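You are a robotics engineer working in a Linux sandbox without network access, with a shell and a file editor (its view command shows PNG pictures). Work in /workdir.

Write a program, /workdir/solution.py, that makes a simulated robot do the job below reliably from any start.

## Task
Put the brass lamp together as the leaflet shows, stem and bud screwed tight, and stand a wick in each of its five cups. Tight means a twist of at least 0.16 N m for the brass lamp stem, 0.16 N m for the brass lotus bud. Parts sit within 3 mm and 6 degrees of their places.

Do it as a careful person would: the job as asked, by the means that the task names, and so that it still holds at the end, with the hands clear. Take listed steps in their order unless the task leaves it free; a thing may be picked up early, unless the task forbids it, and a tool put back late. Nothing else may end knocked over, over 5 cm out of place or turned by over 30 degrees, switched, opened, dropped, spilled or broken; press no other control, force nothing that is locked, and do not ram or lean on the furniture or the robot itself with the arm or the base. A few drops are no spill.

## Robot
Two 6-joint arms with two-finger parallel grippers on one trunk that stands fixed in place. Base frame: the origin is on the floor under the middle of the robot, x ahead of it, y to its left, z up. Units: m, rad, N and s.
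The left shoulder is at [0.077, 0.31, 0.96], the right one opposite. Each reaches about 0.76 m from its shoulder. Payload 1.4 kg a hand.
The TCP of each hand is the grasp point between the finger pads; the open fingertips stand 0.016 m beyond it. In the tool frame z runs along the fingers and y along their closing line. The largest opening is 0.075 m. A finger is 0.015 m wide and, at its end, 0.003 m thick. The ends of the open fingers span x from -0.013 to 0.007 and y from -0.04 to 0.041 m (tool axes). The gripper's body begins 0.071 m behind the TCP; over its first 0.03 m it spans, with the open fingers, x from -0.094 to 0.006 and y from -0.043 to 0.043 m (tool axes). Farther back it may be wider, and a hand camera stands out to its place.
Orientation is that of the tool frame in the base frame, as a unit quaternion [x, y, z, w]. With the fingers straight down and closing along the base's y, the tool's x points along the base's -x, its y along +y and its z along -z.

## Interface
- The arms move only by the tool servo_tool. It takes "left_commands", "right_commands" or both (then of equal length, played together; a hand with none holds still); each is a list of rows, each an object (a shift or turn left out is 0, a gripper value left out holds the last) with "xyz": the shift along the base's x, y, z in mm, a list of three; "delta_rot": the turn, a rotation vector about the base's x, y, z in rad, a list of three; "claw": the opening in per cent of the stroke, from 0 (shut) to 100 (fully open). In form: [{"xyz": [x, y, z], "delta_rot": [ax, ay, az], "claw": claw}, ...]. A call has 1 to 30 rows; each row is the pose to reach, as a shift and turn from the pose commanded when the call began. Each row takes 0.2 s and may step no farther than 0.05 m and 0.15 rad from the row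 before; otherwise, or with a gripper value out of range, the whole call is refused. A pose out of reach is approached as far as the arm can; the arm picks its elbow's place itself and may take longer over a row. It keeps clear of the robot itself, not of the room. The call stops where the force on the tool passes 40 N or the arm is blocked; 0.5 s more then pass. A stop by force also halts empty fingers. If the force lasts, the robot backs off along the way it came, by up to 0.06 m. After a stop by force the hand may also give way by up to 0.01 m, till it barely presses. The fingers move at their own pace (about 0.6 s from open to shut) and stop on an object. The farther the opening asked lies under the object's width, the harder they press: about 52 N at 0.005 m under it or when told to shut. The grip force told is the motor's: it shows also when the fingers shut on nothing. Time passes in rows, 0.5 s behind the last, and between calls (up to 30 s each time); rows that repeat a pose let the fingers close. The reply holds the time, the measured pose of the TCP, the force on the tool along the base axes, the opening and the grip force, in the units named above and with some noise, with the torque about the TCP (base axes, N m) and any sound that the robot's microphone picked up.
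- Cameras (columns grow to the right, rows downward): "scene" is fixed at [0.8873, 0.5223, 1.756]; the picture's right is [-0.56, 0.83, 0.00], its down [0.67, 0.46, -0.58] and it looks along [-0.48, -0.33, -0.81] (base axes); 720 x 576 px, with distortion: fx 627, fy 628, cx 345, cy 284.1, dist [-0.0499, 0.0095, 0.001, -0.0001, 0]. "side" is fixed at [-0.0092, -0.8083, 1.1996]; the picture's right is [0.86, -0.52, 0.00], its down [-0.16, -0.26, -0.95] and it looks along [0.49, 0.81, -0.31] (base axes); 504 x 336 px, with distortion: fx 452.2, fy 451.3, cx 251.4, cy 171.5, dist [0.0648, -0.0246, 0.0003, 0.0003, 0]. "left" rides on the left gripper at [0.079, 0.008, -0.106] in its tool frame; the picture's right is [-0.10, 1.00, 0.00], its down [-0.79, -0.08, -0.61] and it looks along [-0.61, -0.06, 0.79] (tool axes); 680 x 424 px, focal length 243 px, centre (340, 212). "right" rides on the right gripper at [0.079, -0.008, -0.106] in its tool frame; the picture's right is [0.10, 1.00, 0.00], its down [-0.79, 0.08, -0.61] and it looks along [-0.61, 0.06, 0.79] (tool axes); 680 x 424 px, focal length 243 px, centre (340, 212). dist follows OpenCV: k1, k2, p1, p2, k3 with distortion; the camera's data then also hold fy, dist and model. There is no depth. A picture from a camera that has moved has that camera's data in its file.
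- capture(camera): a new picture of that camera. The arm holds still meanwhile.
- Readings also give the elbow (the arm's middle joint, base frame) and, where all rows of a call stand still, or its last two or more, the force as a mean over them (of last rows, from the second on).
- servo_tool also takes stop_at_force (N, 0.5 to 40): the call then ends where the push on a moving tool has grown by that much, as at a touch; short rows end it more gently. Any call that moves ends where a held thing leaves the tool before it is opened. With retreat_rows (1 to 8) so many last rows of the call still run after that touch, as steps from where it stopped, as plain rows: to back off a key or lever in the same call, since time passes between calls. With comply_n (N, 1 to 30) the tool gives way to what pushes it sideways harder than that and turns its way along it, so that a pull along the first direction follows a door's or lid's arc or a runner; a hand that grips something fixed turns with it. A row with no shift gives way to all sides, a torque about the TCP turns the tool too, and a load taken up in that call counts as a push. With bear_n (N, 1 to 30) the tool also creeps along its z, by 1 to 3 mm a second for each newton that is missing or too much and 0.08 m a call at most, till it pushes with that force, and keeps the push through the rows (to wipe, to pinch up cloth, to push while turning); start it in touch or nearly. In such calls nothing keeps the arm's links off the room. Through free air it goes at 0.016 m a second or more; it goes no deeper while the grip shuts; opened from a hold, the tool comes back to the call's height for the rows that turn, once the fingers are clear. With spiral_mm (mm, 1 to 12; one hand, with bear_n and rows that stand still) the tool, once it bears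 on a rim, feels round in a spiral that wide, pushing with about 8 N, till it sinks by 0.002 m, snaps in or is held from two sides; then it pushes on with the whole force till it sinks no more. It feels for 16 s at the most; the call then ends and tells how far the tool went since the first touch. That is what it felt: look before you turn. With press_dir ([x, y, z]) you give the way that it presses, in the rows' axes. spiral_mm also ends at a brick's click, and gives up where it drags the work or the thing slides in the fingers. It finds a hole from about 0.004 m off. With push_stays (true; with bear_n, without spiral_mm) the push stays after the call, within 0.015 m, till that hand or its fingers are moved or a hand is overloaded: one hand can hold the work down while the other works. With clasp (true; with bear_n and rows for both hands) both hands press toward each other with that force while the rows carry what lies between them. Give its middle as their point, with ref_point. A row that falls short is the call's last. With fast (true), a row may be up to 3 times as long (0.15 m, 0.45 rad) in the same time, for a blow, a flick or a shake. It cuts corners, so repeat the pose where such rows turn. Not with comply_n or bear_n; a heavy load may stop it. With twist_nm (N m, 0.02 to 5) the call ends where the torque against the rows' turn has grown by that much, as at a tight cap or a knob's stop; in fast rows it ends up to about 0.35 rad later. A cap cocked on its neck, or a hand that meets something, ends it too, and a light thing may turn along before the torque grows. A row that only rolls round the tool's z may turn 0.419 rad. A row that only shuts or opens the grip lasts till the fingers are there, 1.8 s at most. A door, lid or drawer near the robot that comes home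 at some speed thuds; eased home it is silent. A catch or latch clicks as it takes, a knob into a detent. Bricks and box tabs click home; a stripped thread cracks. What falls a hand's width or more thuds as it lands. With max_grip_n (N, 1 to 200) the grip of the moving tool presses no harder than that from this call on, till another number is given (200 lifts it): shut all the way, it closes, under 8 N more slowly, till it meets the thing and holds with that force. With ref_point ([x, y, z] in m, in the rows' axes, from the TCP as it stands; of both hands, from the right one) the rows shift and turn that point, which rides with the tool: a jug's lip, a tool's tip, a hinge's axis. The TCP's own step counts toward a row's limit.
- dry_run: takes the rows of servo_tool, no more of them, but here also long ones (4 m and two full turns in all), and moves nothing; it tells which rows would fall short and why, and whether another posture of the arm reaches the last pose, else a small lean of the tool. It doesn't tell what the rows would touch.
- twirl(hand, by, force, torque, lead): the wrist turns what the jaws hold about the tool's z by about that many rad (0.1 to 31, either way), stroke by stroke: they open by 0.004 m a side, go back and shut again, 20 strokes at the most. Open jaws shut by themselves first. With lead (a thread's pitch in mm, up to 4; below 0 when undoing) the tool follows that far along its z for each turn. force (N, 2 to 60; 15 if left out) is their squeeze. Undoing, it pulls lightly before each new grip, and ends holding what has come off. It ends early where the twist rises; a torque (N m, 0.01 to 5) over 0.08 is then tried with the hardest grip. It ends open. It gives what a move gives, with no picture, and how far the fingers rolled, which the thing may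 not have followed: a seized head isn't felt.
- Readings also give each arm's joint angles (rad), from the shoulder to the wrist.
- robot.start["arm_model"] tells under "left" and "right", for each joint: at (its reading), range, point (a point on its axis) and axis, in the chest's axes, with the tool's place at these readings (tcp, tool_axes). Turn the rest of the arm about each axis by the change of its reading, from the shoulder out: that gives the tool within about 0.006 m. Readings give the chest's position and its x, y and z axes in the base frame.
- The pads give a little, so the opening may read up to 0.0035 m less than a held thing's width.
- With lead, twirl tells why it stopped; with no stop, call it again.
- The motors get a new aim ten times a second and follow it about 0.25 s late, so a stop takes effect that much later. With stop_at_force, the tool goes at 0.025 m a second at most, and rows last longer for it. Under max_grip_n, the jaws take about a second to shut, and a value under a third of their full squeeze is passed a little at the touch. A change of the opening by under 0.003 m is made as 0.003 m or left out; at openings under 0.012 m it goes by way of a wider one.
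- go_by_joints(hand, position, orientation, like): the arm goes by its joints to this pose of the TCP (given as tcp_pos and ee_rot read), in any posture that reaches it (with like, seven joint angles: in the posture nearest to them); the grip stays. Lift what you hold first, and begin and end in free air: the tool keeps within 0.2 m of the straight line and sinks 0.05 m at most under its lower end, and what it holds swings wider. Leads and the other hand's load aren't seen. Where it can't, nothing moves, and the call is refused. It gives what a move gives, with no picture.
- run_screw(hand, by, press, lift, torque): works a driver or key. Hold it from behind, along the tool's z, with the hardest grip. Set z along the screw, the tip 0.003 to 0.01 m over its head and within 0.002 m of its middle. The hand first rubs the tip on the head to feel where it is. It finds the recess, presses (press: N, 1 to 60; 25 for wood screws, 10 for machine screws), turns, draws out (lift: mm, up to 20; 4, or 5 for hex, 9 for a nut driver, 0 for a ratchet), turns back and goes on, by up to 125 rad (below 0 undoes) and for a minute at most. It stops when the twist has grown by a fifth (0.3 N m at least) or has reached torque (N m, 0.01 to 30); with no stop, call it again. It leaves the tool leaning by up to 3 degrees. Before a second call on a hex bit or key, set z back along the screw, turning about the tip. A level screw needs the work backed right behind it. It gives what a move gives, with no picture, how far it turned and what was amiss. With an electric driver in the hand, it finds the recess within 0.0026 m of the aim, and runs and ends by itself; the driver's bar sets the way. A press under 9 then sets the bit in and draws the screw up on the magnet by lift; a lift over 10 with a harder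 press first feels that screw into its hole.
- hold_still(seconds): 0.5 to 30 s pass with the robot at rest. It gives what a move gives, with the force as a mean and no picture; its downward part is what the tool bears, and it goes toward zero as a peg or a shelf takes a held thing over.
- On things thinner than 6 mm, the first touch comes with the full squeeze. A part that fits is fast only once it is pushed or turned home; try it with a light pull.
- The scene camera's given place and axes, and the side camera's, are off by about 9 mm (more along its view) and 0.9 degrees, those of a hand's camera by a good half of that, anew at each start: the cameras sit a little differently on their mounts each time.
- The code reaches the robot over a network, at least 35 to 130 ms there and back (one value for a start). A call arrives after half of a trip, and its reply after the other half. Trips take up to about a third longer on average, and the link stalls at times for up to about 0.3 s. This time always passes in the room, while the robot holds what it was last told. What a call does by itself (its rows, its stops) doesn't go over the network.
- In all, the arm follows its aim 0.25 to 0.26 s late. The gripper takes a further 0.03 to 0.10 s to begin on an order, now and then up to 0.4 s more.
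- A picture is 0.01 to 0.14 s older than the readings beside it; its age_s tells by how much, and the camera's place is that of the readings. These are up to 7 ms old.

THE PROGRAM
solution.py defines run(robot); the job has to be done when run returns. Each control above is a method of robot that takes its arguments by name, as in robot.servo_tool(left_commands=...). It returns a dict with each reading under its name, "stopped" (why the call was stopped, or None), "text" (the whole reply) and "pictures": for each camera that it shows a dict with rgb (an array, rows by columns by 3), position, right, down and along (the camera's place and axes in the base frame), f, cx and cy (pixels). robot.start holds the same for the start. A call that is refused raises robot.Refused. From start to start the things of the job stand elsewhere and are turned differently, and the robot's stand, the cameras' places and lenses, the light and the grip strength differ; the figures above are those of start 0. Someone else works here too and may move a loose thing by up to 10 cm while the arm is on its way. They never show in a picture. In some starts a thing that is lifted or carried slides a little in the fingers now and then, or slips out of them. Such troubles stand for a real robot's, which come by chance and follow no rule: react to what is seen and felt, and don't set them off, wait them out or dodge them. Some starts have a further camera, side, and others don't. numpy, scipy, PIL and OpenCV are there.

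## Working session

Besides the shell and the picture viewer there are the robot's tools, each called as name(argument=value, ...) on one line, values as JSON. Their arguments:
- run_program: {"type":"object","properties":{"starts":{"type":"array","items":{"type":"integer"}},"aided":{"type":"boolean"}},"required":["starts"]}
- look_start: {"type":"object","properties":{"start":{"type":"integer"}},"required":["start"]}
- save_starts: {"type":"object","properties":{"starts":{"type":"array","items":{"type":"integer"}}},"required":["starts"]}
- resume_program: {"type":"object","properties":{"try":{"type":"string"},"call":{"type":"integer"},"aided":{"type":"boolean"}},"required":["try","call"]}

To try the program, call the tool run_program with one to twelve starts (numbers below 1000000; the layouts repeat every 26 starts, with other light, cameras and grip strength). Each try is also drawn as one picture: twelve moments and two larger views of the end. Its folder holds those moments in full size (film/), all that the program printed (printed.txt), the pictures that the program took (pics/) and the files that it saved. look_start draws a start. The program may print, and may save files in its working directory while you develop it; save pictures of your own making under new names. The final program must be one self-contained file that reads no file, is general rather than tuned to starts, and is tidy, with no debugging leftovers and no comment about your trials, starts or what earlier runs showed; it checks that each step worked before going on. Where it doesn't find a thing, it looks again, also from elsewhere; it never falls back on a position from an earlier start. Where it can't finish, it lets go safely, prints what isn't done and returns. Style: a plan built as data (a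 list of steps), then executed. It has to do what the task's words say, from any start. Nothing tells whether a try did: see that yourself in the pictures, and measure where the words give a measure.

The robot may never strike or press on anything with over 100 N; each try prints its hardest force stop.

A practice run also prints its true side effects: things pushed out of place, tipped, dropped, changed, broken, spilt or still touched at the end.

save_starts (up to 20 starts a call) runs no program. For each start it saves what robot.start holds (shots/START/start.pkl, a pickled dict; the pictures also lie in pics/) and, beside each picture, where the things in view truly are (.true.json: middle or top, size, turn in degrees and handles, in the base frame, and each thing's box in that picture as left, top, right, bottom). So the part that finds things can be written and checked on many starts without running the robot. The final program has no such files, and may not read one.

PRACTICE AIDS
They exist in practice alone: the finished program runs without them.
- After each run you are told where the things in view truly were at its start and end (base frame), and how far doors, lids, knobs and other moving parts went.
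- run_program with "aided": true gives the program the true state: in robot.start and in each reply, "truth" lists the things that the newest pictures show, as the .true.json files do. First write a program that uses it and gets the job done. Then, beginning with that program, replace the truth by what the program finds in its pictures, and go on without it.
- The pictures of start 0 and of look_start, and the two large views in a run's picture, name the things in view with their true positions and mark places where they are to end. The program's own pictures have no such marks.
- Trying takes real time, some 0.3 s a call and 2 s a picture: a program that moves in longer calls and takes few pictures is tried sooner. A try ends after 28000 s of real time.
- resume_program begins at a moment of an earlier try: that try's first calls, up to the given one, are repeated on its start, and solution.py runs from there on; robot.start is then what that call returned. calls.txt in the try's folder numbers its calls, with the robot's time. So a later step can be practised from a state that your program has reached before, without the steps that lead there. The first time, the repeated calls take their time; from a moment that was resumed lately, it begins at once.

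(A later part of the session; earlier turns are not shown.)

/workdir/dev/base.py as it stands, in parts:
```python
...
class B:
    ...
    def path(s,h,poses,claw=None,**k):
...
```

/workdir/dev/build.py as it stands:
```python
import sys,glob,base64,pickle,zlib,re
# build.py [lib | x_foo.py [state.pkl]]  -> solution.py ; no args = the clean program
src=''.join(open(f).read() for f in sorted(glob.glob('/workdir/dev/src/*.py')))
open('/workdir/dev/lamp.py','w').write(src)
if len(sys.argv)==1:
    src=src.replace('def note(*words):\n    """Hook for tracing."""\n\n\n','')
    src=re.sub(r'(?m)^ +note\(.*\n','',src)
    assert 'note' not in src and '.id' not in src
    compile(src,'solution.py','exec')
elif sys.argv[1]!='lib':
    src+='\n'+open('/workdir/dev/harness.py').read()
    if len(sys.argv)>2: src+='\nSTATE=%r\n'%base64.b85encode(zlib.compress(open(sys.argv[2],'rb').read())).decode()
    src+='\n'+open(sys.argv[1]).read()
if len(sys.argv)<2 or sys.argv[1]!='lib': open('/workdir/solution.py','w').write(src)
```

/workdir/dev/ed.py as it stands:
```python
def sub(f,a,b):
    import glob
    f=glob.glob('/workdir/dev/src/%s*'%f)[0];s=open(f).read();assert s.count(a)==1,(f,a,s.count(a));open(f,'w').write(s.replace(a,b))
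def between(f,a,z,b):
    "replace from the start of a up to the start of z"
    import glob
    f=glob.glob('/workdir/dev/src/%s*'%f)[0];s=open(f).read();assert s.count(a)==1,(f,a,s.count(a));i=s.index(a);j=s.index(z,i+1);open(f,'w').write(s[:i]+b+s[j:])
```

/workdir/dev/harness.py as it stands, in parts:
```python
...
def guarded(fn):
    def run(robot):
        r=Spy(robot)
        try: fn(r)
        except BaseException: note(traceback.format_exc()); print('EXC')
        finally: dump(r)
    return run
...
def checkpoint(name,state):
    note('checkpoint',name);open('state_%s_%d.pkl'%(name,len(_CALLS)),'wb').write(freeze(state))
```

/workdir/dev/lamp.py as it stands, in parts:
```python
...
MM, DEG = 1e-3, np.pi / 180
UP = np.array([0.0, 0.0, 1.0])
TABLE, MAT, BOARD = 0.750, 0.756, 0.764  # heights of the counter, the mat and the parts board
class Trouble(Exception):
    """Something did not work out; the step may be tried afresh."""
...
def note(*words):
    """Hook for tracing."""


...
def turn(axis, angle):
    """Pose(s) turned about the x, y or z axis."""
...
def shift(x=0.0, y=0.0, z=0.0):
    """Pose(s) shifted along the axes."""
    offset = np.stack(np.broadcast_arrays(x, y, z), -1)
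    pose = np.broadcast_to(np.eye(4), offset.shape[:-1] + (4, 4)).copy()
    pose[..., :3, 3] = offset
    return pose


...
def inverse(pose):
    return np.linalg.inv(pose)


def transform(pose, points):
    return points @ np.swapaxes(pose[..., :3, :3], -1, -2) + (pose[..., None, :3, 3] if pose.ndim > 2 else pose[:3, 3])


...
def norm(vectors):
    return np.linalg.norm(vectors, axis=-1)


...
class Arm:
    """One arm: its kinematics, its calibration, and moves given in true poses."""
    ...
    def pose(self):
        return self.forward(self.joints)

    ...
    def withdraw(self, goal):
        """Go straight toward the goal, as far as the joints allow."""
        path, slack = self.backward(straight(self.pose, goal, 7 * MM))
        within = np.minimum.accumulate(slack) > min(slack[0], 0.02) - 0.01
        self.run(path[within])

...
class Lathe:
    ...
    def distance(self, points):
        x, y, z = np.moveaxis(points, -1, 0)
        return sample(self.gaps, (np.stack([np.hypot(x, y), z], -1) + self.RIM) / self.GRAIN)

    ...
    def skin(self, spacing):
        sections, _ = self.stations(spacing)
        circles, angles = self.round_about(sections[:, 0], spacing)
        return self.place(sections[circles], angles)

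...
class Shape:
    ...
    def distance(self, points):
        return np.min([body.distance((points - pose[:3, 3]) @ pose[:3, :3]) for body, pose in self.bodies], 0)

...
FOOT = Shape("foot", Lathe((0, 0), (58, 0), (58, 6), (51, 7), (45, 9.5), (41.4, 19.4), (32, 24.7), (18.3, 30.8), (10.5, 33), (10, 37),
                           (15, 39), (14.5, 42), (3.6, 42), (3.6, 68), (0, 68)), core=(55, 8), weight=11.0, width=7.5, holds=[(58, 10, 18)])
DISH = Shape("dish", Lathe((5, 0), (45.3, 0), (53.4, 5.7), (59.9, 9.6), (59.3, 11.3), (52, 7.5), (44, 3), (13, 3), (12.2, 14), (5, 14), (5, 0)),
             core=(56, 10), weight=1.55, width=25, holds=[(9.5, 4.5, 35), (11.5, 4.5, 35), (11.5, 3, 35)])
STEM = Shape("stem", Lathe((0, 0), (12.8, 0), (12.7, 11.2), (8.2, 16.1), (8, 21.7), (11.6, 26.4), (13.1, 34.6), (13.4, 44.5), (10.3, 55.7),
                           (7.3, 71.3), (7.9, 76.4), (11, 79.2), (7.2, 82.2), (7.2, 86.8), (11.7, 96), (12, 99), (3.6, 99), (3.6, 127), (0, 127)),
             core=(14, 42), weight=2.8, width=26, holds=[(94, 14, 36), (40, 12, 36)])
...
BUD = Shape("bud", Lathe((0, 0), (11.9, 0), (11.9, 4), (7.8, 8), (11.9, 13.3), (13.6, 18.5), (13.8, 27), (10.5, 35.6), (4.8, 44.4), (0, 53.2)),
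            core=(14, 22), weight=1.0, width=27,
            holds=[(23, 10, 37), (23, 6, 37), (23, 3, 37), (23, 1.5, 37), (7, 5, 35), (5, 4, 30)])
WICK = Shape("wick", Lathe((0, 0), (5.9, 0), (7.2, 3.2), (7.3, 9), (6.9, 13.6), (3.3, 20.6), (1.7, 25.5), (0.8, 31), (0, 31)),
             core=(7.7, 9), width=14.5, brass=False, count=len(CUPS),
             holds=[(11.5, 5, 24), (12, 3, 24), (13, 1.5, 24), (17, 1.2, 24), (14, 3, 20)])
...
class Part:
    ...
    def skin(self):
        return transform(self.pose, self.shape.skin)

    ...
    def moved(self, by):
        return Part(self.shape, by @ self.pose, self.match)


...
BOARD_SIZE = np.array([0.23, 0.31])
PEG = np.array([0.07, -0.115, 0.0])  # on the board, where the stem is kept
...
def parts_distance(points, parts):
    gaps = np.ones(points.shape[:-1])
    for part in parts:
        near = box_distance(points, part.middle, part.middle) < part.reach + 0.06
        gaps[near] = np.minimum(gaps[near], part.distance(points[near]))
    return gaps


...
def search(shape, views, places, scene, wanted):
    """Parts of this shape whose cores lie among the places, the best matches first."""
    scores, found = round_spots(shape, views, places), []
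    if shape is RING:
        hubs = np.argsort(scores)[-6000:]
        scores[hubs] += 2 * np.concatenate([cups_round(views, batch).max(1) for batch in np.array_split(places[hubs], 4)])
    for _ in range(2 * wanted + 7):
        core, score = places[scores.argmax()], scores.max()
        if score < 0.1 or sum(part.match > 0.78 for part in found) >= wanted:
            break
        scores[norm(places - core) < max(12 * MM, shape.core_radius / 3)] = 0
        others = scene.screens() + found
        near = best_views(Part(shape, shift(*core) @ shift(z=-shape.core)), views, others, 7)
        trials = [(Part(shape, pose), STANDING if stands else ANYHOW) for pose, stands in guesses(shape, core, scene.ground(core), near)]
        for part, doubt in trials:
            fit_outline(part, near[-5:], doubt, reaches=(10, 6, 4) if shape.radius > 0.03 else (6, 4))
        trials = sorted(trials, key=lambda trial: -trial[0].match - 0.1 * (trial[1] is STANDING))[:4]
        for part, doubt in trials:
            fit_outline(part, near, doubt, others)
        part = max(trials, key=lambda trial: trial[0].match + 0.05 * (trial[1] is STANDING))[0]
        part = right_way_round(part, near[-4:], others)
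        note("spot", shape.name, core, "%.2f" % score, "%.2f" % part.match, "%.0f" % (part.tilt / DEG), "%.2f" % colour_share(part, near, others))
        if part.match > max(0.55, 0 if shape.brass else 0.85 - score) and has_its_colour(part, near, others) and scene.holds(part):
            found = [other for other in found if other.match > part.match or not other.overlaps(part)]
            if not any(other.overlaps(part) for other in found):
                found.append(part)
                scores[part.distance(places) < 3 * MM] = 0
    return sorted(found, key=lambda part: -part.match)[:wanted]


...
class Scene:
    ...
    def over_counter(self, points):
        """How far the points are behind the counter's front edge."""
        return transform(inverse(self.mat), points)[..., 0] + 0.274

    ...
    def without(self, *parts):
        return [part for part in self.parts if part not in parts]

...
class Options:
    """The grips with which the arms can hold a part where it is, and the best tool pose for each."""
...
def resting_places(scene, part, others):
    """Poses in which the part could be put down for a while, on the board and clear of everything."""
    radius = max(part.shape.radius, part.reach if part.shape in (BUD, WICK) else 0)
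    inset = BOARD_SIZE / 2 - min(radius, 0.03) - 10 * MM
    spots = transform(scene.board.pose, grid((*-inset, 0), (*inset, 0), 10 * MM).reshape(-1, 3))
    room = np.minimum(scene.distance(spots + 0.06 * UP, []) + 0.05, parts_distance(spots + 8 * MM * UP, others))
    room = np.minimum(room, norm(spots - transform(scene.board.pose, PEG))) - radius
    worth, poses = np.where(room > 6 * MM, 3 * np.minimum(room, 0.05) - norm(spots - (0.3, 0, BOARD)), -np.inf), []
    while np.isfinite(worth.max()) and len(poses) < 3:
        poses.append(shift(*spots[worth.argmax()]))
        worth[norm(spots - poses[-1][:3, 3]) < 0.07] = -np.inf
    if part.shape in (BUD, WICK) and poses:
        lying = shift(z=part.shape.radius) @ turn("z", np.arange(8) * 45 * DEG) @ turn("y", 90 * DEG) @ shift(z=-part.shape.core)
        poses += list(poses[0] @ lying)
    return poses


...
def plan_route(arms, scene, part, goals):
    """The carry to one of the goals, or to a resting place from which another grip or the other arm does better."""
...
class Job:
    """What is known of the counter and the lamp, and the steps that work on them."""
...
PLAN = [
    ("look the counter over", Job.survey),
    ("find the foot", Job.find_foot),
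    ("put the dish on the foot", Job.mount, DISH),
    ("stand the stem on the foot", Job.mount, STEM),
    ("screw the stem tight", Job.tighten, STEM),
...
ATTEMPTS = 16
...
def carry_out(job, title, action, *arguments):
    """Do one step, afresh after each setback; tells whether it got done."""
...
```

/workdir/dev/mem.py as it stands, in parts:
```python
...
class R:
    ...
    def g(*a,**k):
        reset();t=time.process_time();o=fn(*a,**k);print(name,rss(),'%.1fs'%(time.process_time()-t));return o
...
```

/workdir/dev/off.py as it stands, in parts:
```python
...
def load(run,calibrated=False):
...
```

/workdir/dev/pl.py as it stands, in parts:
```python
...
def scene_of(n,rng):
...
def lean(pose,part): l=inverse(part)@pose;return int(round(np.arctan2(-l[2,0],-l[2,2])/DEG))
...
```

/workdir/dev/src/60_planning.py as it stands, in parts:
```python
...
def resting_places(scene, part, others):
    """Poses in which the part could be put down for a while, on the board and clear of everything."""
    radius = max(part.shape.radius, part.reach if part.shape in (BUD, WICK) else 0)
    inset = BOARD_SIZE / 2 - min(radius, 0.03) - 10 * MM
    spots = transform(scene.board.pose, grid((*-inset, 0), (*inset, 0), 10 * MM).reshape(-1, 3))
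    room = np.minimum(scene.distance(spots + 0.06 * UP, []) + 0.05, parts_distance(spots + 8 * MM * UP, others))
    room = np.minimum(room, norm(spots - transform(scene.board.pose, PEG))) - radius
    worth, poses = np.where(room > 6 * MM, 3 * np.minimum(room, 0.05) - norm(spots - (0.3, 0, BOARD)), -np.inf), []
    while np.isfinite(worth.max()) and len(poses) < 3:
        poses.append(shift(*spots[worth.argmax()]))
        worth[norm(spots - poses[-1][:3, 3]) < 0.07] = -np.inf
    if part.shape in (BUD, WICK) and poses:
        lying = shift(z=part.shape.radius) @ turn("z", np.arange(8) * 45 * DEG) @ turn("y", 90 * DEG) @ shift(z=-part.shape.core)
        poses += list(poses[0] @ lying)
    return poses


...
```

```bash
cd /workdir/dev; sleep 5; cat /tmp/a.txt; uptime; cat src/20_view.py; sed -n 1,84p src/40_shapes.py; sed -n 108,215p src/40_shapes.py
```

```text
import rss 92 hwm 100
find_fingers rss 130 hwm 214 0.2s
find_fingers rss 121 hwm 213 0.2s
match_features rss 232 hwm 232 4.1s
match_counter rss 251 hwm 251 1.5s
match_counter rss 251 hwm 251 1.3s
calibrate rss 251 hwm 251 7.7s
find_board rss 252 hwm 252 1.2s
find_mat rss 252 hwm 252 0.5s
search rss 264 hwm 264 1.8s
search rss 267 hwm 267 1.2s
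search rss 274 hwm 586 22.6s
search rss 274 hwm 274 1.9s
search rss 329 hwm 329 7.0s
search rss 333 hwm 333 7.5s
end rss 254 hwm 333
foot [0.4181 0.2212 0.7843] 0.92
dish [0.4854 0.003  0.7714] 0.96
ring [ 0.444  -0.1151  0.7719] 0.87
stem [ 0.5047 -0.1988  0.8279] 0.95
bud [ 0.5635 -0.1769  0.764 ] 0.88
wick [ 0.3346 -0.1295  0.7804] 0.93
wick [0.3942 0.0277 0.7802] 0.93
wick [ 0.4281 -0.2596  0.7574] 0.88
wick [0.3034 0.0066 0.7577] 0.87
wick [ 0.3348 -0.2376  0.7658] 0.85
route rss 254 hwm 254 1.2476285199999992
route rss 254 hwm 254 4.079200888999999
route rss 254 hwm 254 6.454779488
 17:04:16 up 20:35,  0 users,  load average: 0.68, 0.42, 0.83


# ---------------------------------------------------------------- pictures

# The right gripper in its tool frame, in mm; the left one mirrors it.  On a finger, y counts
# outward from the pad.
FINGER_TIP = [(7, 0, 16), (7, 2.5, 16), (-7, 0, 16), (-7, 2.5, 16), (-14, 0, 10), (7, 7.8, -13), (7, 0, -13), (-29, 0, -13)]
FINGER_ROOT = [(7, 7.8, -13), (7, 0, -13), (-29, 0, -13), (7, 24.5, -54), (7, 25, -72), (7, 0, -72), (-62, 0, -66),
               (-62, 25, -72)]
CARRIAGE = [(x, y, z) for x in (7, -30) for y in (25, -43) for z in (-64, -74)]
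HOUSING = [(x, y, z) for x in (6, -94) for y in (43, -43) for z in (-71, -135)]
FINGER_EDGES = [((-17.0, 0.95, 6), (-37.4, 0.95, -26), (-1, 0, 1)),  # from, to, outward
                ((6.65, 4.25, 6), (6.75, 8.1, -15), (0, 1, 0)),
                ((6.9, 11.8, -23), (7.05, 21.75, -47), (0, 1, 0))]
CARRIAGE_EDGE = ((6.75, -24, -64.25), (6.75, -36, -64.25), (0, 0, 1))
BRIGHT, RED, YELLOW = range(3)
CONTRASTS = np.float32([(1 / 3, 1 / 3, 1 / 3), (1, -1, 0), (0, 1, -1)]).T  # these three from a picture's red, green and blue
SPOT = 4.0  # pixels: the radius of the round spots that are sought at each level of shrinking


def on_finger(points, finger, opening):
    """Tool-frame places of points that ride on the finger at +y (1) or -y (-1)."""
    return (np.asarray(points, float) * MM + (0, opening / 2, 0)) * (1, finger, 1)


def smooth(image, sigma):
    return cv2.GaussianBlur(image.astype(np.float32), (0, 0), sigma)


def sample(image, pixels):
    """The image's values between its pixels."""
    flat = np.asarray(pixels, np.float32).reshape(-1, 2)
    block = np.pad(flat, ((0, -len(flat) % 512 + 512), (0, 0))).reshape(-1, 512, 2)
    values = cv2.remap(np.asarray(image, np.float32), block, None, cv2.INTER_LINEAR, borderMode=cv2.BORDER_REPLICATE)
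    return values.reshape((-1,) + image.shape[2:])[:len(flat)].reshape(np.shape(pixels)[:-1] + image.shape[2:])


def paint_hull(mask, pixels, value=1):
    corners = cv2.convexHull(np.int32(np.clip(pixels, -2000, 2000).reshape(-1, 2) * 8))
    cv2.fillConvexPoly(mask, corners, value, cv2.LINE_8, 3)


def peaks(curves):
    """Place (in samples) and height of each curve's highest point."""
    rows, top = np.arange(len(curves)), curves[:, 1:-1].argmax(1) + 1
    left, middle, right = (curves[rows, top + k] for k in (-1, 0, 1))
    return top + np.clip(0.5 * (left - right) / np.minimum(left - 2 * middle + right, -1e-9), -1, 1), middle


class View:
    """A hand camera's picture together with the state of the arm that took it."""

    def __init__(self, arm, picture):
        self.arm, self.rgb, self.width = arm, np.asarray(picture["rgb"]), arm.width
        self.lens = np.array([[picture["f"], 0, picture["cx"] - 0.5], [0, picture["f"], picture["cy"] - 0.5], [0, 0, 1]])
        self.reading = arm.joints - arm.offset
        self.tweak, self.held = np.zeros(6), arm.held
        self.slip, self.anchor = np.zeros(3), None
        self.update()

    def as_from(self, joints):
        """The same picture, as if the arm had stood at these angles."""
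        view = copy(self)
        view.reading = joints - self.arm.offset
        view.update()
        return view

    def update(self):
        """Take over the arm's present calibration."""
        self.joints = self.reading + self.arm.offset + self.tweak
        self.tool = shift(*-self.slip) @ self.arm.forward(self.joints)
        self.camera = self.tool @ self.arm.mount
        self.eye, self.matrix = self.camera[:3, 3], self.lens @ inverse(self.camera)[:3]
        self.load = [self.held.moved(self.tool)] if self.held else []

    def align(self, slip, anchor):
        """Move the view, which saw a thing shifted by slip, so that it agrees with the anchor."""
        self.slip, self.anchor = self.slip + slip, anchor
        self.update()

    def leeway(self, other):
        """How unsure this view's place is if the other's is taken as right; those of the calibration agree well."""
        apart = norm(self.joints - other.joints) if self.arm is other.arm else 1.0
        return 0.3 * MM + (0 if self.tweak.any() or self.anchor is other else 1.2 * MM * min(apart / 0.6, 1))

    def project(self, points):
        """Pixels of points in the base frame; those behind the camera land outside the picture."""
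        local = points @ self.matrix[:, :3].T + self.matrix[:, 3]
        return np.where(local[..., 2:] > 0.005, local[..., :2] / np.maximum(local[..., 2:], 0.005), -999)

    def silhouette(self, *bodies):
        """Mask of convex bodies given in the tool frame."""
        mask = np.zeros(self.rgb.shape[:2], np.uint8)
        for body in bodies:
            paint_hull(mask, self.project(transform(self.tool, body)))
        return mask

    def finger_mask(self, finger):
        return self.silhouette(*(on_finger(body, finger, self.width) for body in (FINGER_TIP, FINGER_ROOT)))

    @cached_property
    def clear(self):
        """1 where the picture shows something else than the gripper."""
        gripper = self.silhouette(on_finger(CARRIAGE, self.arm.side, self.width), np.array(HOUSING) * MM)
        mask = 1 - cv2.dilate(gripper | self.finger_mask(1) | self.finger_mask(-1), np.ones((5, 5)))
        return np.pad(mask[2:-2, 2:-2], 2)

    def shows(self, pixels):
        return sample(self.clear, np.round(pixels)) > 0

    @cached_property
    def grey(self):
        """The gripper's colour, which is taken as neutral."""
        return np.float32(np.median(self.rgb[-60:, 260:420], (0, 1)))

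    @cached_property
    def colour(self):
        """Brightness, redness and yellowness, on a log scale."""
        return np.float16(np.log((smooth(self.rgb, 0.6) + 6) / (self.grey + 6)) @ CONTRASTS)

    @cached_property
    def tones(self):
        """The same on a plain scale, on which edges lie where the picture's do."""
        return smooth(self.rgb, 0.7) / self.grey @ CONTRASTS

    def likeness(self, brass):
        """How much each pixel has the colour of brass, or else of cotton."""
        ramp = lambda k, low, high: np.clip((np.float32(self.colour[..., k]) - low) / (high - low), 0, 1)
        if brass:
            return ramp(YELLOW, 0.3, 0.5) * ramp(RED, -0.05, 0.05)
        return ramp(YELLOW, 0.38, 0.22) * ramp(RED, -0.2, -0.08) * ramp(BRIGHT, -0.2, 0.2)

    def on_sphere(self, rays, level):
        """Pixels in the shrunk stereographic picture, where balls look round right to the edge."""
        return (2 * self.lens[0, 0] * rays[:, :2] / (norm(rays) + rays[:, 2])[:, None] + (260, 190)) * 2 ** (-level / 2)

    def roundness(self, level, brass):
        """At each pixel of that picture, how far edges go round it and the colour within is right."""
        shrink = 2 ** (level / 2)
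        flat = (np.dstack(np.meshgrid(np.arange(0, 520, shrink), np.arange(0, 380, shrink))) - (260, 190)) / (2 * self.lens[0, 0])
        pixels = 2 * flat / np.maximum(1 - (flat ** 2).sum(2, keepdims=True), 0.1) * self.lens[0, 0] + self.lens[:2, 2]
        redraw = lambda image: sample(smooth(image, 0.5 * shrink), pixels)
        colour = redraw(self.colour) * np.float32((0.5, 0.5, 1) if brass else (1, 2, 2))
        slopes = cv2.Sobel(colour, -1, 1, 0) / 8 + 1j * cv2.Sobel(colour, -1, 0, 1) / 8
        edges = (slopes ** 2).sum(2) / ((abs(slopes) ** 2).sum(2) + (0.05 if brass else 0.025) ** 2)
        offsets = np.arange(-6, 7) + 1j * np.arange(-6, 7)[:, None] + 1e-9
        ring = np.exp(-(abs(offsets) - SPOT) ** 2) * (offsets / abs(offsets)) ** 2
        response = sum(cv2.filter2D(np.float32(part(edges)), -1, part(ring)) for part in (np.real, np.imag)) / abs(ring).sum()
        return response * smooth(redraw(self.likeness(brass)), SPOT / 2.5)


# ---------------------------------------------------------------- the parts' shapes

class Lathe:
    """A round body, from its profile: (radius, height) in mm, from the bottom over the side to the top."""
    GRAIN, RIM = 0.5 * MM, 90 * MM

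    def __init__(self, *profile):
        self.profile = np.array(profile, float) * MM
        section = np.vstack([self.profile, (self.profile * (-1, 1))[::-1]]) if self.profile[0, 0] == 0 else self.profile
        inside = np.zeros(np.int32((self.profile.max(0) + 2 * self.RIM) / self.GRAIN)[::-1], np.uint8)
        cv2.fillPoly(inside, [np.int32((section + self.RIM) / self.GRAIN * 8)], 1, cv2.LINE_8, 3)
        self.gaps = np.float32(self.GRAIN * (ndimage.distance_transform_edt(1 - inside) - ndimage.distance_transform_edt(inside)))
        runs = np.diff(self.profile, axis=0)
        self.lengths, self.normals = norm(runs), unit(runs)[:, ::-1] * (1, -1)

    def distance(self, points):
        x, y, z = np.moveaxis(points, -1, 0)
        return sample(self.gaps, (np.stack([np.hypot(x, y), z], -1) + self.RIM) / self.GRAIN)

    @staticmethod
    def place(sections, angles):
        return np.c_[sections[:, 0] * np.cos(angles), sections[:, 0] * np.sin(angles), sections[:, 1]]

    def stations(self, spacing):
        """Points along the profile, with the normals there."""
        counts = np.maximum(np.round(self.lengths / spacing), 1).astype(int)
        runs = np.repeat(np.arange(len(counts)), counts)
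        shares = np.concatenate([(np.arange(count) + 0.5) / count for count in counts])[:, None]
        return self.profile[runs] * (1 - shares) + self.profile[runs + 1] * shares, self.normals[runs]

    @staticmethod
    def round_about(radii, spacing):
        """Numbers of circles and angles on them, evenly spaced."""
        counts = np.ceil(2 * np.pi * radii / spacing).astype(int)
        return np.repeat(np.arange(len(radii)), counts), np.concatenate([np.arange(count) * 2 * np.pi / max(count, 1) for count in counts])

    def skin(self, spacing):
        sections, _ = self.stations(spacing)
        circles, angles = self.round_about(sections[:, 0], spacing)
        return self.place(sections[circles], angles)

    def outline(self, eye, spacing):
        """Points where the surface turns away from the eye, and the surface's normals there."""
        x, y, height = eye
        away, bearing = np.hypot(x, y), np.arctan2(y, x)
        sections, normals = self.stations(spacing)
        cosines = (sections[:, 0] * normals[:, 0] - normals[:, 1] * (height - sections[:, 1])) / (normals[:, 0] * away + 1e-12)
        flank = (abs(cosines) < 1) & (normals[:, 0] > 0)
        swings = np.arccos(cosines[flank])
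        circles, angles = self.round_about(self.profile[1:-1, 0], spacing)
        rims, below, above = self.profile[1:-1][circles], self.normals[:-1][circles], self.normals[1:][circles]
        sight = np.c_[away * np.cos(angles), np.full(len(angles), height)] - rims
        lower, upper = (sight * below).sum(1), (sight * above).sum(1)
        edge = (lower * upper < 0) & (below[:, 0] * above[:, 1] > below[:, 1] * above[:, 0])
        blend = unit(below * abs(upper)[:, None] + above * abs(lower)[:, None])
        angles = bearing + np.r_[swings, -swings, angles[edge]]
        return (self.place(np.r_[sections[flank], sections[flank], rims[edge]], angles),
                self.place(np.r_[normals[flank], normals[flank], blend[edge]], angles))


class Shape:
    """A kind of part, made of round bodies at their poses.  Its frame lies in the middle of its underside."""

    def __init__(self, name, bodies, core, weight=0.0, width=0.0, holds=(), brass=True, count=1):
        self.name, self.weight, self.width, self.brass, self.count = name, weight, width * MM, brass, count
        self.bodies = bodies if isinstance(bodies, list) else [(bodies, np.eye(4))]
        self.core_radius, self.core = np.array(core) * MM  # its roundest feature, and how high that lies
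        self.holds = np.array(holds) * MM  # where the pads may take it: height, how far the tips reach beyond, and opening
        self.skin = np.concatenate([transform(pose, body.skin(6 * MM)) for body, pose in self.bodies])
        self.height = max(pose[2, 3] + pose[2, 2] * body.profile[:, 1].max() for body, pose in self.bodies)
        self.radius, self.middle = norm(self.skin[:, :2]).max(), np.array([0, 0, self.height / 2])
        self.reach = norm(self.skin - self.middle).max()

    def distance(self, points):
        return np.min([body.distance((points - pose[:3, 3]) @ pose[:3, :3]) for body, pose in self.bodies], 0)

    def outline(self, eye, spacing):
        pieces = [(body.outline((eye - pose[:3, 3]) @ pose[:3, :3], spacing), pose) for body, pose in self.bodies]
        return (np.concatenate([transform(pose, points) for (points, _), pose in pieces]),
                np.concatenate([normals @ pose[:3, :3].T for (_, normals), pose in pieces]))


@dataclass(eq=False)
class Part:
    shape: Shape
    pose: np.ndarray
    match: float = 0.0  # the share of its outline that the last pictures bore out
    slips: np.ndarray = None  # how far each of them saw it shifted
    tries: int = 0
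    shunned: tuple = ()  # tool poses that have been tried on it

    @property
    def middle(self):
        return transform(self.pose, self.shape.middle)

    @property
    def reach(self):
        return self.shape.reach

    @property
    def brass(self):
        return self.shape.brass

    @property
    def skin(self):
        return transform(self.pose, self.shape.skin)

    @property
    def tilt(self):
        return np.arccos(np.clip(self.pose[2, 2], -1, 1))

    def distance(self, points):
        return self.shape.distance(transform(inverse(self.pose), points))

    def overlaps(self, other):
        depth = lambda a, b: -a.distance(np.r_[b.skin, [transform(b.pose, b.shape.core * UP)]]).min()
        return max(depth(self, other), depth(other, self)) > 4.5 * MM

    def moved(self, by):
        return Part(self.shape, by @ self.pose, self.match)


STANDING = np.r_[10 * MM, 10 * MM, 1.5 * MM, 0.004, 0.004, 0.2]  # doubts about a part's place and turn
ANYHOW = np.r_[10 * MM, 10 * MM, 10 * MM, 0.4, 0.4, 0.4]


def visible_outline(part, view, others=()):
    """The outline's points in the view, their pixels, the outward direction there, and how well each should show."""
    eye = transform(inverse(part.pose), view.eye)
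    away = norm(eye - part.shape.middle)
    points, normals = part.shape.outline(eye, max(1.5 * MM, 3 * away / view.lens[0, 0], part.shape.radius / 16))
    points, normals = transform(part.pose, points), normals @ part.pose[:3, :3].T
    pixels, outward = view.project(points), unit(normals @ view.camera[:3, :2])
    steps = np.r_[np.geomspace(2 * MM, max(away - 0.04, 0.05), 40), -np.geomspace(2 * MM, 0.2, 20)]
    sight = (points + 0.8 * MM * normals)[:, None] + unit(view.eye - points)[:, None] * steps[:, None]
    worth = 1.0 * (view.shows(pixels + 2 * outward) & view.shows(pixels - 2 * outward) & (sight[:, 0, 2] > TABLE + 0.5 * MM))
    for thing in (part, *others, *(held for held in view.load if held.shape is not part.shape)):
        if norm(np.cross(thing.middle - view.eye, unit(part.middle - view.eye))) < thing.reach + part.reach:
            seen = worth > 0
            met = thing.distance(sight[seen]) < np.maximum(0.05 * abs(steps) - 1.5 * MM, 0)
            alike = met[:, 40:].any(1) & (thing.brass == part.brass)
            worth[seen] = np.minimum(worth[seen], np.where(met[:, :40].any(1), 0, np.where(alike, 0.2, 1)))
    seen = worth > 0
    return points[seen], pixels[seen], outward[seen], worth[seen], worth.sum() / max(len(seen), 1)


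def find_edges(view, pixels, outward, reach, brass):
    """How far along the outward direction the picture's edge lies, and how plain it is."""
    steps = np.arange(-reach - 1, reach + 1.1, 0.5)
    across = sample(view.tones, pixels[:, None] + steps[:, None] * outward[:, None])
    change = (across[:, :-2] - across[:, 2:]) / (across[..., :1].mean(1, keepdims=True) + 0.3)
    if brass:
        strength = np.hypot(0.3 * change[..., BRIGHT], np.maximum(change[..., YELLOW] + 0.5 * change[..., RED], 0))
    else:
        strength = norm(change * (1, 2, 2))
    place, height = peaks(strength * (1 - 0.5 * (steps[1:-1] / (reach + 0.5)) ** 2))
    return steps[1] + place / 2, height


def fit_outline(part, views, doubt, others=(), reaches=(5, 3, 2, 2)):
    """Move the part, within the doubt about its middle and its turn, till its outline lies on the views' edges.

    The doubt is given by six spreads along the base's axes, or by six rows that are spreads in any direction.
    Each view may see the part shifted a little, the more so the less it is like the last one.
    """
    centred = shift(*part.shape.middle)
    spreads = np.diag(doubt) if doubt.ndim == 1 else doubt
    start, prior, slips = part.pose @ centred, np.linalg.inv(spreads.T @ spreads), np.zeros((len(views), 3))
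    for reach in reaches:
        weights, pull, hits, count, fits = prior, -prior @ twist_between(start, part.pose @ centred), 0, 0, []
        for view, slip in zip(views, slips):
            points, pixels, outward, worth, _ = visible_outline(part.moved(shift(*slip)), view, others)
            if len(points) < 6:
                continue
            miss, plain = find_edges(view, pixels, outward, reach, part.shape.brass)
            push = np.array([((view.project(points + 1e-5 * e) - pixels) * outward).sum(1) / 1e-5 for e in np.eye(3)]).T
            slope = np.c_[push, np.cross(points - slip - part.middle, push)]
            weighted = slope.T * worth * np.minimum(plain / 0.04, 1) ** 2 / (1 + (2.5 * miss / reach) ** 2) ** 2 / 0.5 ** 2
            own, own_pull, leeway = weighted @ slope, weighted @ (miss + push @ slip), view.leeway(views[-1])
            give = np.linalg.inv(own[:3, :3] + np.eye(3) / leeway ** 2)
            weights, pull = weights + own - own[:, :3] @ give @ own[:3], pull + own_pull - own[:, :3] @ give @ own_pull[:3]
            fits.append((slip, give @ own_pull[:3], give @ own[:3], 2 * leeway))
            hits, count = hits + worth @ (np.minimum(plain / 0.04, 1) * np.clip(2 - abs(miss) / 0.7, 0, 1)), count + worth.sum()
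        step = np.linalg.solve(weights, pull)
        for slip, wanted, follows, most in fits:
            slip[:] = unit(wanted - follows @ step) * min(norm(wanted - follows @ step), most)
        part.pose, part.match, part.slips = nudged(part.pose @ centred, step) @ inverse(centred), hits / (count + 4), slips
```

```bash
cd /workdir/dev; export OMP_NUM_THREADS=1 OPENBLAS_NUM_THREADS=1; python - <<'E'
from ed import *
sub('50','np.array_split(places[hubs], 4)','np.array_split(places[hubs], 24)')
E
python build.py lib; (python mem.py 026_start4 > /tmp/a.txt 2>&1 &); cat > /tmp/stem206.py <<'E'
import sys; sys.path.insert(0,'/workdir/dev')
from pl import *
import lamp
def setup(n,seed=0):
    S=scene_of(n,np.random.default_rng(seed));g=lambda s:[p for p in S.parts if p.shape is s][0]
    g(DISH).pose=g(FOOT).pose@shift(z=.042);return S,g(STEM),g(FOOT)
if __name__=='__main__':
  cam=json.load(open(sorted(glob.glob('/workdir/runs/032_start206/pics/*scene.json'))[0])) if glob.glob('/workdir/runs/032_start206/pics/*scene.json') else None
  print(cam)
  S,st,foot=setup(24);print(S.mat[:3,3],S.board.middle)
  for h in (15,24,35):
    st.pose=shift(.604,-.173,.773)@turn('z',h*DEG)@turn('y',96*DEG)@shift(z=-.0635)
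    for tries in (1,3,4):
        st.tries=tries;O=Options(A,S,st,S.without(st))
        print(h,tries,'low %.4f'%st.skin[:,2].min(),[(a.name,np.isfinite(c).sum(),sorted({(round(float(transform(g,np.array([0,0,.004]))[2]),2),lean(g,np.eye(4))) for g in O.grips.pose[np.isfinite(c)]})) for a,(t,c) in O.choices.items()])
        r=plan_route(A,S,st,[foot.pose@shift(z=.056)]);print('   ',r.cost)
E
python /tmp/stem206.py
```

```text
{'position': [0.8722, -0.3278, 1.5387], 'right': [0.6024, 0.7982, 0.0], 'down': [0.6058, -0.4572, -0.6511], 'along': [-0.5197, 0.3922, -0.759], 'f': 620.9, 'cx': 345.0, 'cy': 284.1, 'fy': 621.9, 'dist': [-0.0499, 0.0095, 0.001, -0.0001, 0], 'model': 'radial', 'age_s': 0.027}
[ 0.58  -0.086  0.   ] [ 0.459 -0.086  0.764]
15 1 low 0.7577 [('left', np.int64(0), []), ('right', np.int64(2), [(0.04, 135)])]
    inf
15 3 low 0.7577 [('left', np.int64(0), []), ('right', np.int64(3), [(0.04, 135)])]
    inf
15 4 low 0.7577 [('left', np.int64(0), []), ('right', np.int64(3), [(0.04, 135)])]
    inf
24 1 low 0.7577 [('left', np.int64(0), []), ('right', np.int64(1), [(0.04, 135)])]
    inf
24 3 low 0.7577 [('left', np.int64(0), []), ('right', np.int64(2), [(0.04, 135)])]
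    inf
24 4 low 0.7577 [('left', np.int64(0), []), ('right', np.int64(3), [(0.04, 135)])]
    inf
35 1 low 0.7577 [('left', np.int64(0), []), ('right', np.int64(1), [(0.04, 135)])]
    inf
35 3 low 0.7577 [('left', np.int64(0), []), ('right', np.int64(3), [(0.04, 135)])]
    inf
35 4 low 0.7577 [('left', np.int64(0), []), ('right', np.int64(3), [(0.04, 135)])]
    inf
```

View /workdir/runs/032_start206/pics/265_right.png

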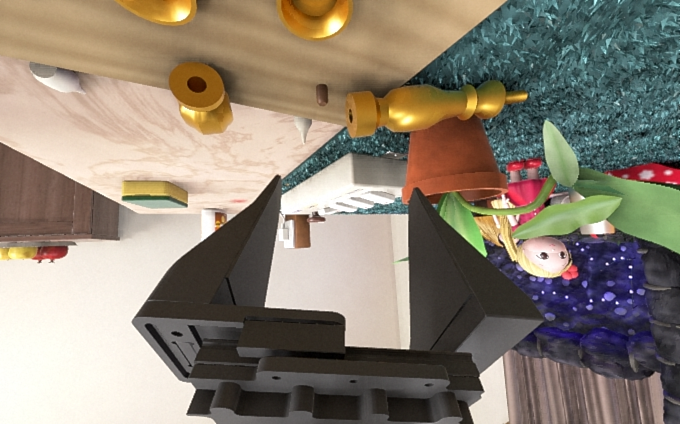

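```bash
cd /workdir/dev; export OMP_NUM_THREADS=1 OPENBLAS_NUM_THREADS=1; cat /tmp/a.txt | grep search; python - <<'E'
from ed import *
sub('60','''    radius = max(part.shape.radius, part.reach if part.shape in (BUD, WICK) else 0)
''','''    may_lie = part.shape in (BUD, WICK) or part.shape is STEM and part.tilt > 45 * DEG
    radius = max(part.shape.radius, min(part.reach, 0.035) * may_lie)
''')
sub('60','''    if part.shape in (BUD, WICK) and poses:
        lying = shift(z=part.shape.radius) @ turn("z", np.arange(8) * 45 * DEG) @ turn("y", 90 * DEG) @ shift(z=-part.shape.core)
        poses += list(poses[0] @ lying)
''','''    if may_lie and poses:
        lying = shift(z=part.shape.radius) @ turn("z", np.arange(8) * 45 * DEG) @ turn("y", 90 * DEG) @ shift(z=-part.shape.core)
        poses += [pose for pose in poses[0] @ lying if parts_distance(transform(pose, part.shape.skin), others).min() > 5 * MM]
''')
E
python build.py lib; cat > /tmp/mc.py <<'E'
import sys; sys.path.insert(0,'/workdir/dev');sys.path.insert(0,'/tmp')
from stem206 import *
def case(k):
    rng=np.random.default_rng(k);n=k%26;S,st,foot=setup(n,k);peg=st.pose[:3,3].copy();others=S.without(st)
    for _ in range(200):
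        h=rng.uniform(0,2*np.pi);u=rng.random();base=peg if u<.5 else peg+(foot.pose[:3,3]-peg)*rng.random()
        c=base[:2]+rng.uniform(.05,.1)*np.array([np.cos(h),np.sin(h)])+rng.normal(0,.015,2)
        best=None
        for t in np.arange(82,100,1.):
            P=shift(*c,0)@turn('z',h)@turn('y',t*DEG)@shift(z=-.0635);sk=transform(P,STEM.skin)
            loc=transform(inverse(S.board.pose),sk);g=np.where((abs(loc[:,:2])<BOARD_SIZE/2).all(1),BOARD,np.where(transform(inverse(S.mat),sk)[:,0]>0,MAT,TABLE))
            P=shift(z=(g-sk[:,2]).max())@P;z=transform(P,np.array([0,0,.046]))[2]
            if best is None or z<best[0]: best=z,P
        st.pose=best[1]
        if parts_distance(st.skin,others).min()>.001 and S.over_counter(st.skin).min()>0 and transform(inverse(S.mat),st.skin)[:,0].max()<.085: break
    o='%3d L%2d mat%+4.0f h%4.0f '%(k,n,transform(inverse(S.mat),transform(st.pose,np.array([0,0,.04])))[0]*1e3,h/DEG);goal=[foot.pose@shift(z=.056)];t0=time.time()
    for leg in range(3):
        for st.tries in (1,3,4):
            r=plan_route(A,S,st,goal)
            if r.arm: break
        if not r.arm:
            O=Options(A,S,st,others);o+=' FAIL takes=%s'%[int(np.isfinite(c).sum()) for t,c in O.choices.values()];break
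        o+=' %s%d:%.1f%s'%(r.arm.name[0].upper(),lean(r.take,st.pose),r.cost,'*'*(st.tries>1))
        if r.goal is goal[0]: break
        st.pose=r.goal;o+='>%s'%('lie' if st.tilt>1 else 'up')
    else: o+=' LOOP'
    return o+' t%.0f'%(time.time()-t0)
if __name__=='__main__':
    from multiprocessing import Pool
    for o in Pool(2).imap(case,eval(sys.argv[1])): print(o,flush=True)
E
timeout 100 python /tmp/stem206.py | tail -18 | grep -v low | tr '\n' ' '; timeout 150 python /tmp/mc.py 'range(70)'
```

```text
    32.215863461327615     32.215863461327615     32.215863461327615     34.97569503757376     34.97569503757376     34.97569503757376     38.56434791677921     38.56434791677921     38.56434791677921   0 L 0 mat -72 h 229  R-45:6.9>up L30:0.1 t4
  1 L 1 mat -25 h 298  R-105:12.5>lie L-45:2.0 t4
  2 L 2 mat -55 h 262  R60:2.0 t1
  3 L 3 mat -66 h 278  R75:3.7 t0
  4 L 4 mat -45 h 289  R75:3.7 t1
  5 L 5 mat -71 h 290  R75:3.4 t1
  6 L 6 mat -43 h 352  R135:35.9*>lie L60:5.8 t6
  7 L 7 mat-129 h 225  L60:2.3 t1
  8 L 8 mat-138 h 118  R60:2.6 t1
  9 L 9 mat -37 h 356  R120:19.3>lie L-60:9.1 t6
 10 L10 mat -76 h 268  R60:2.1 t0
 11 L11 mat  -4 h 334  R135:33.9>lie R90:11.2>lie L-60:3.1 t10
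 12 L12 mat -39 h  90  R135:18.7>lie L-45:2.3 t5
 13 L13 mat -87 h 311  R90:12.0 t6
 14 L14 mat -58 h 299  R135:30.1>lie L-90:12.4>lie L-45:2.4 t6
 15 L15 mat -49 h 259  R75:1.7 t1
 16 L16 mat -68 h 204  R-60:3.4 t1
 17 L17 mat -53 h 304  R-105:10.8>lie L-45:2.1 t4
 18 L18 mat -52 h 144  L-45:2.1 t1
 19 L19 mat-154 h 147  L-45:2.3 t1
 20 L20 mat -86 h 230  R-45:4.4 t1
 21 L21 mat -75 h 281  R60:2.5 t1
 22 L22 mat -45 h  67  R-120:13.9>lie L-60:3.2 t3
 23 L23 mat -62 h 250  R60:2.0 t1
 24 L24 mat -53 h 258  R75:6.7 t1
 25 L25 mat -67 h  58  R90:10.8>lie L-45:2.3 t4
 26 L 0 mat-114 h 123  L-60:4.8 t0
 27 L 1 mat -82 h 251  R60:3.3 t1
 28 L 2 mat -69 h 307  L75:3.8 t1
 29 L 3 mat -66 h  18  R105:12.5>lie L-60:3.1 t4
 30 L 4 mat -47 h 312  R135:16.0>lie L-60:2.9 t3
 31 L 5 mat  -4 h  14  R135:32.8>lie L75:3.5 t2
 32 L 6 mat -64 h  58  R120:16.9>lie L60:5.8 t2
 33 L 7 mat -28 h  41  R135:13.7>lie L60:2.2 t2
 34 L 8 mat -65 h 274  R60:1.1 t0
 35 L 9 mat -92 h 244  R60:3.8 t0
 36 L10 mat-135 h 174  R-45:3.9 t0
 37 L11 mat -53 h 253  R75:3.2 t0
 38 L12 mat -15 h  14  R135:19.7>lie L-45:2.3 t2
 39 L13 mat -54 h 237  R-45:3.0 t0
 40 L14 mat -77 h 229  R-45:7.5>lie L-45:2.2 t2
 41 L15 mat -12 h 343  R135:25.1>lie L-60:3.1 t2
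 42 L16 mat -30 h 279  R-60:6.1 t0
 43 L17 mat -95 h 235  R-60:11.4>lie L60:2.2 t2
 44 L18 mat -22 h 309  R135:14.7>lie L60:2.3 t2
 45 L19 mat-152 h 206  L-45:2.8 t0
 46 L20 mat  +1 h 326  R135:33.4>lie R75:3.0 t2
 47 L21 mat -62 h  72  L-60:6.2 t0
 48 L22 mat-141 h 140  L-45:2.2 t0
 49 L23 mat-118 h 131  L-45:2.0 t0
 50 L24 mat -47 h 283  R75:3.2 t0
 51 L25 mat  +3 h 339  R135:39.3*>lie L60:2.2 t3
 52 L 0 mat-108 h 222  R-60:8.1>lie L-45:2.3 t2
 53 L 1 mat  -4 h   4  R135:17.3>lie L75:3.0 t2
 54 L 2 mat -67 h 256  R60:2.9 t0
 55 L 3 mat -75 h 254  R60:1.9 t0
 56 L 4 mat -69 h 261  R60:1.2 t0
 57 L 5 mat -64 h 246  R-60:8.3>lie L-45:2.0 t3
 58 L 6 mat -88 h  97  L-60:6.9 t0
 59 L 7 mat -80 h  39  L135:38.7*>lie L60:2.2 t3
 60 L 8 mat -32 h   7  R120:12.7>lie L-60:3.0 t3
 61 L 9 mat -17 h 359  R135:15.4>lie L-60:9.1 t4
 62 L10 mat-143 h 219  L-45:4.0 t0
 63 L11 mat  -6 h 314  R135:33.6>lie R90:11.2>lie L-60:3.1 t4
 64 L12 mat -69 h 250  R60:1.3 t0
 65 L13 mat -40 h  17  R135:15.2>lie L-60:3.0 t2
 66 L14 mat  +2 h  37  R135:58.3*>lie L-90:12.4>lie L-45:2.4 t5
 67 L15 mat -52 h 259  R75:5.1 t0
 68 L16 mat-147 h 174  L-45:17.6 t3
 69 L17 mat-142 h 209  L-45:2.2 t0
```

```bash
cd /workdir/dev; export OMP_NUM_THREADS=1 OPENBLAS_NUM_THREADS=1; grep search /tmp/a.txt; python - <<'E'
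from ed import *
sub('60','''    room = np.minimum(scene.distance(spots + 0.06 * UP, []) + 0.05, parts_distance(spots + 8 * MM * UP, others))
    room = np.minimum(room, norm(spots - transform(scene.board.pose, PEG))) - radius
''','''    room_at = lambda points: np.minimum(parts_distance(points, others), norm((points - transform(scene.board.pose, PEG))[:, :2]) - 4 * MM)
    room = np.minimum(scene.distance(spots + 0.06 * UP, []) + 0.05, room_at(spots + 8 * MM * UP)) - radius
''')
sub('60','if parts_distance(transform(pose, part.shape.skin), others).min() > 5 * MM]','if room_at(transform(pose, part.shape.skin)).min() > 5 * MM]')
E
python build.py lib; sed -n '/^def resting_places/,/^def as_it/p' src/60_planning.py
cat > x_drop3.py <<'E'
_send=Arm.send;_lift=Job.lift
_D=dict(done=False)
def _lift2(self,arm):
    _lift(self,arm)
    if arm.held and arm.held.shape is STEM and not _D['done']:
        _D['done']=True;rng=np.random.default_rng(int(abs(arm.offset).sum()*1e7))
        h=rng.uniform(-.7,.9);p=arm.pose@arm.held.pose
        goal=p@shift(z=.09);goal=shift(*goal[:3,3])@shift(.03*np.cos(h),.03*np.sin(h),-.01)@turn('z',h)@turn('y',.3)@turn('z',-h)@shift(*-goal[:3,3])@arm.pose
        arm.withdraw(goal);aims=[arm.aim]
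        _send(arm,aims*3,arm.width+.012)
        note('INJECT stem',(arm.pose@arm.held.pose)[:3,3],'tilt %.0f'%(arm.held.moved(arm.pose).tilt/DEG))
        arm.withdraw(shift(z=.03)@arm.pose@shift(z=-.04));_send(arm,[arm.aim],0)
        raise Trouble('test drop of the stem')
Job.lift=_lift2
def main(robot):
    job=Job(robot)
    for number in range(0,min(len(PLAN),LAST)):
        note('STEP',PLAN[number][0],'t=%s'%(_CALLS[-1][2].get('time') if _CALLS else 0))
        if not carry_out(job,*PLAN[number]):
            print('FAILED',PLAN[number][0]);note('FAILED');return
        checkpoint('s%d'%(number+1),(number+1,job))
    note('DONE t=%s'%_CALLS[-1][2].get('time'))
LAST=4;ATTEMPTS=8
run=guarded(main)
E
python build.py x_drop3.py; timeout 60 python /tmp/mc.py 'range(16)' | grep -c -E 'FAIL|LOOP'
```

```text
search rss 241 hwm 241 1.9s
search rss 244 hwm 244 1.2s
search rss 322 hwm 322 41.8s
search rss 248 hwm 248 1.7s
search rss 302 hwm 302 8.1s
search rss 315 hwm 315 8.7s
def resting_places(scene, part, others):
    """Poses in which the part could be put down for a while, on the board and clear of everything."""
    may_lie = part.shape in (BUD, WICK) or part.shape is STEM and part.tilt > 45 * DEG
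    radius = max(part.shape.radius, min(part.reach, 0.035) * may_lie)
    inset = BOARD_SIZE / 2 - min(radius, 0.03) - 10 * MM
    spots = transform(scene.board.pose, grid((*-inset, 0), (*inset, 0), 10 * MM).reshape(-1, 3))
    room_at = lambda points: np.minimum(parts_distance(points, others), norm((points - transform(scene.board.pose, PEG))[:, :2]) - 4 * MM)
    room = np.minimum(scene.distance(spots + 0.06 * UP, []) + 0.05, room_at(spots + 8 * MM * UP)) - radius
    worth, poses = np.where(room > 6 * MM, 3 * np.minimum(room, 0.05) - norm(spots - (0.3, 0, BOARD)), -np.inf), []
    while np.isfinite(worth.max()) and len(poses) < 3:
        poses.append(shift(*spots[worth.argmax()]))
        worth[norm(spots - poses[-1][:3, 3]) < 0.07] = -np.inf
    if may_lie and poses:
        lying = shift(z=part.shape.radius) @ turn("z", np.arange(8) * 45 * DEG) @ turn("y", 90 * DEG) @ shift(z=-part.shape.core)
        poses += [pose for pose in poses[0] @ lying if room_at(transform(pose, part.shape.skin)).min() > 5 * MM]
    return poses


def as_it_hangs(arm, spot):
0
```

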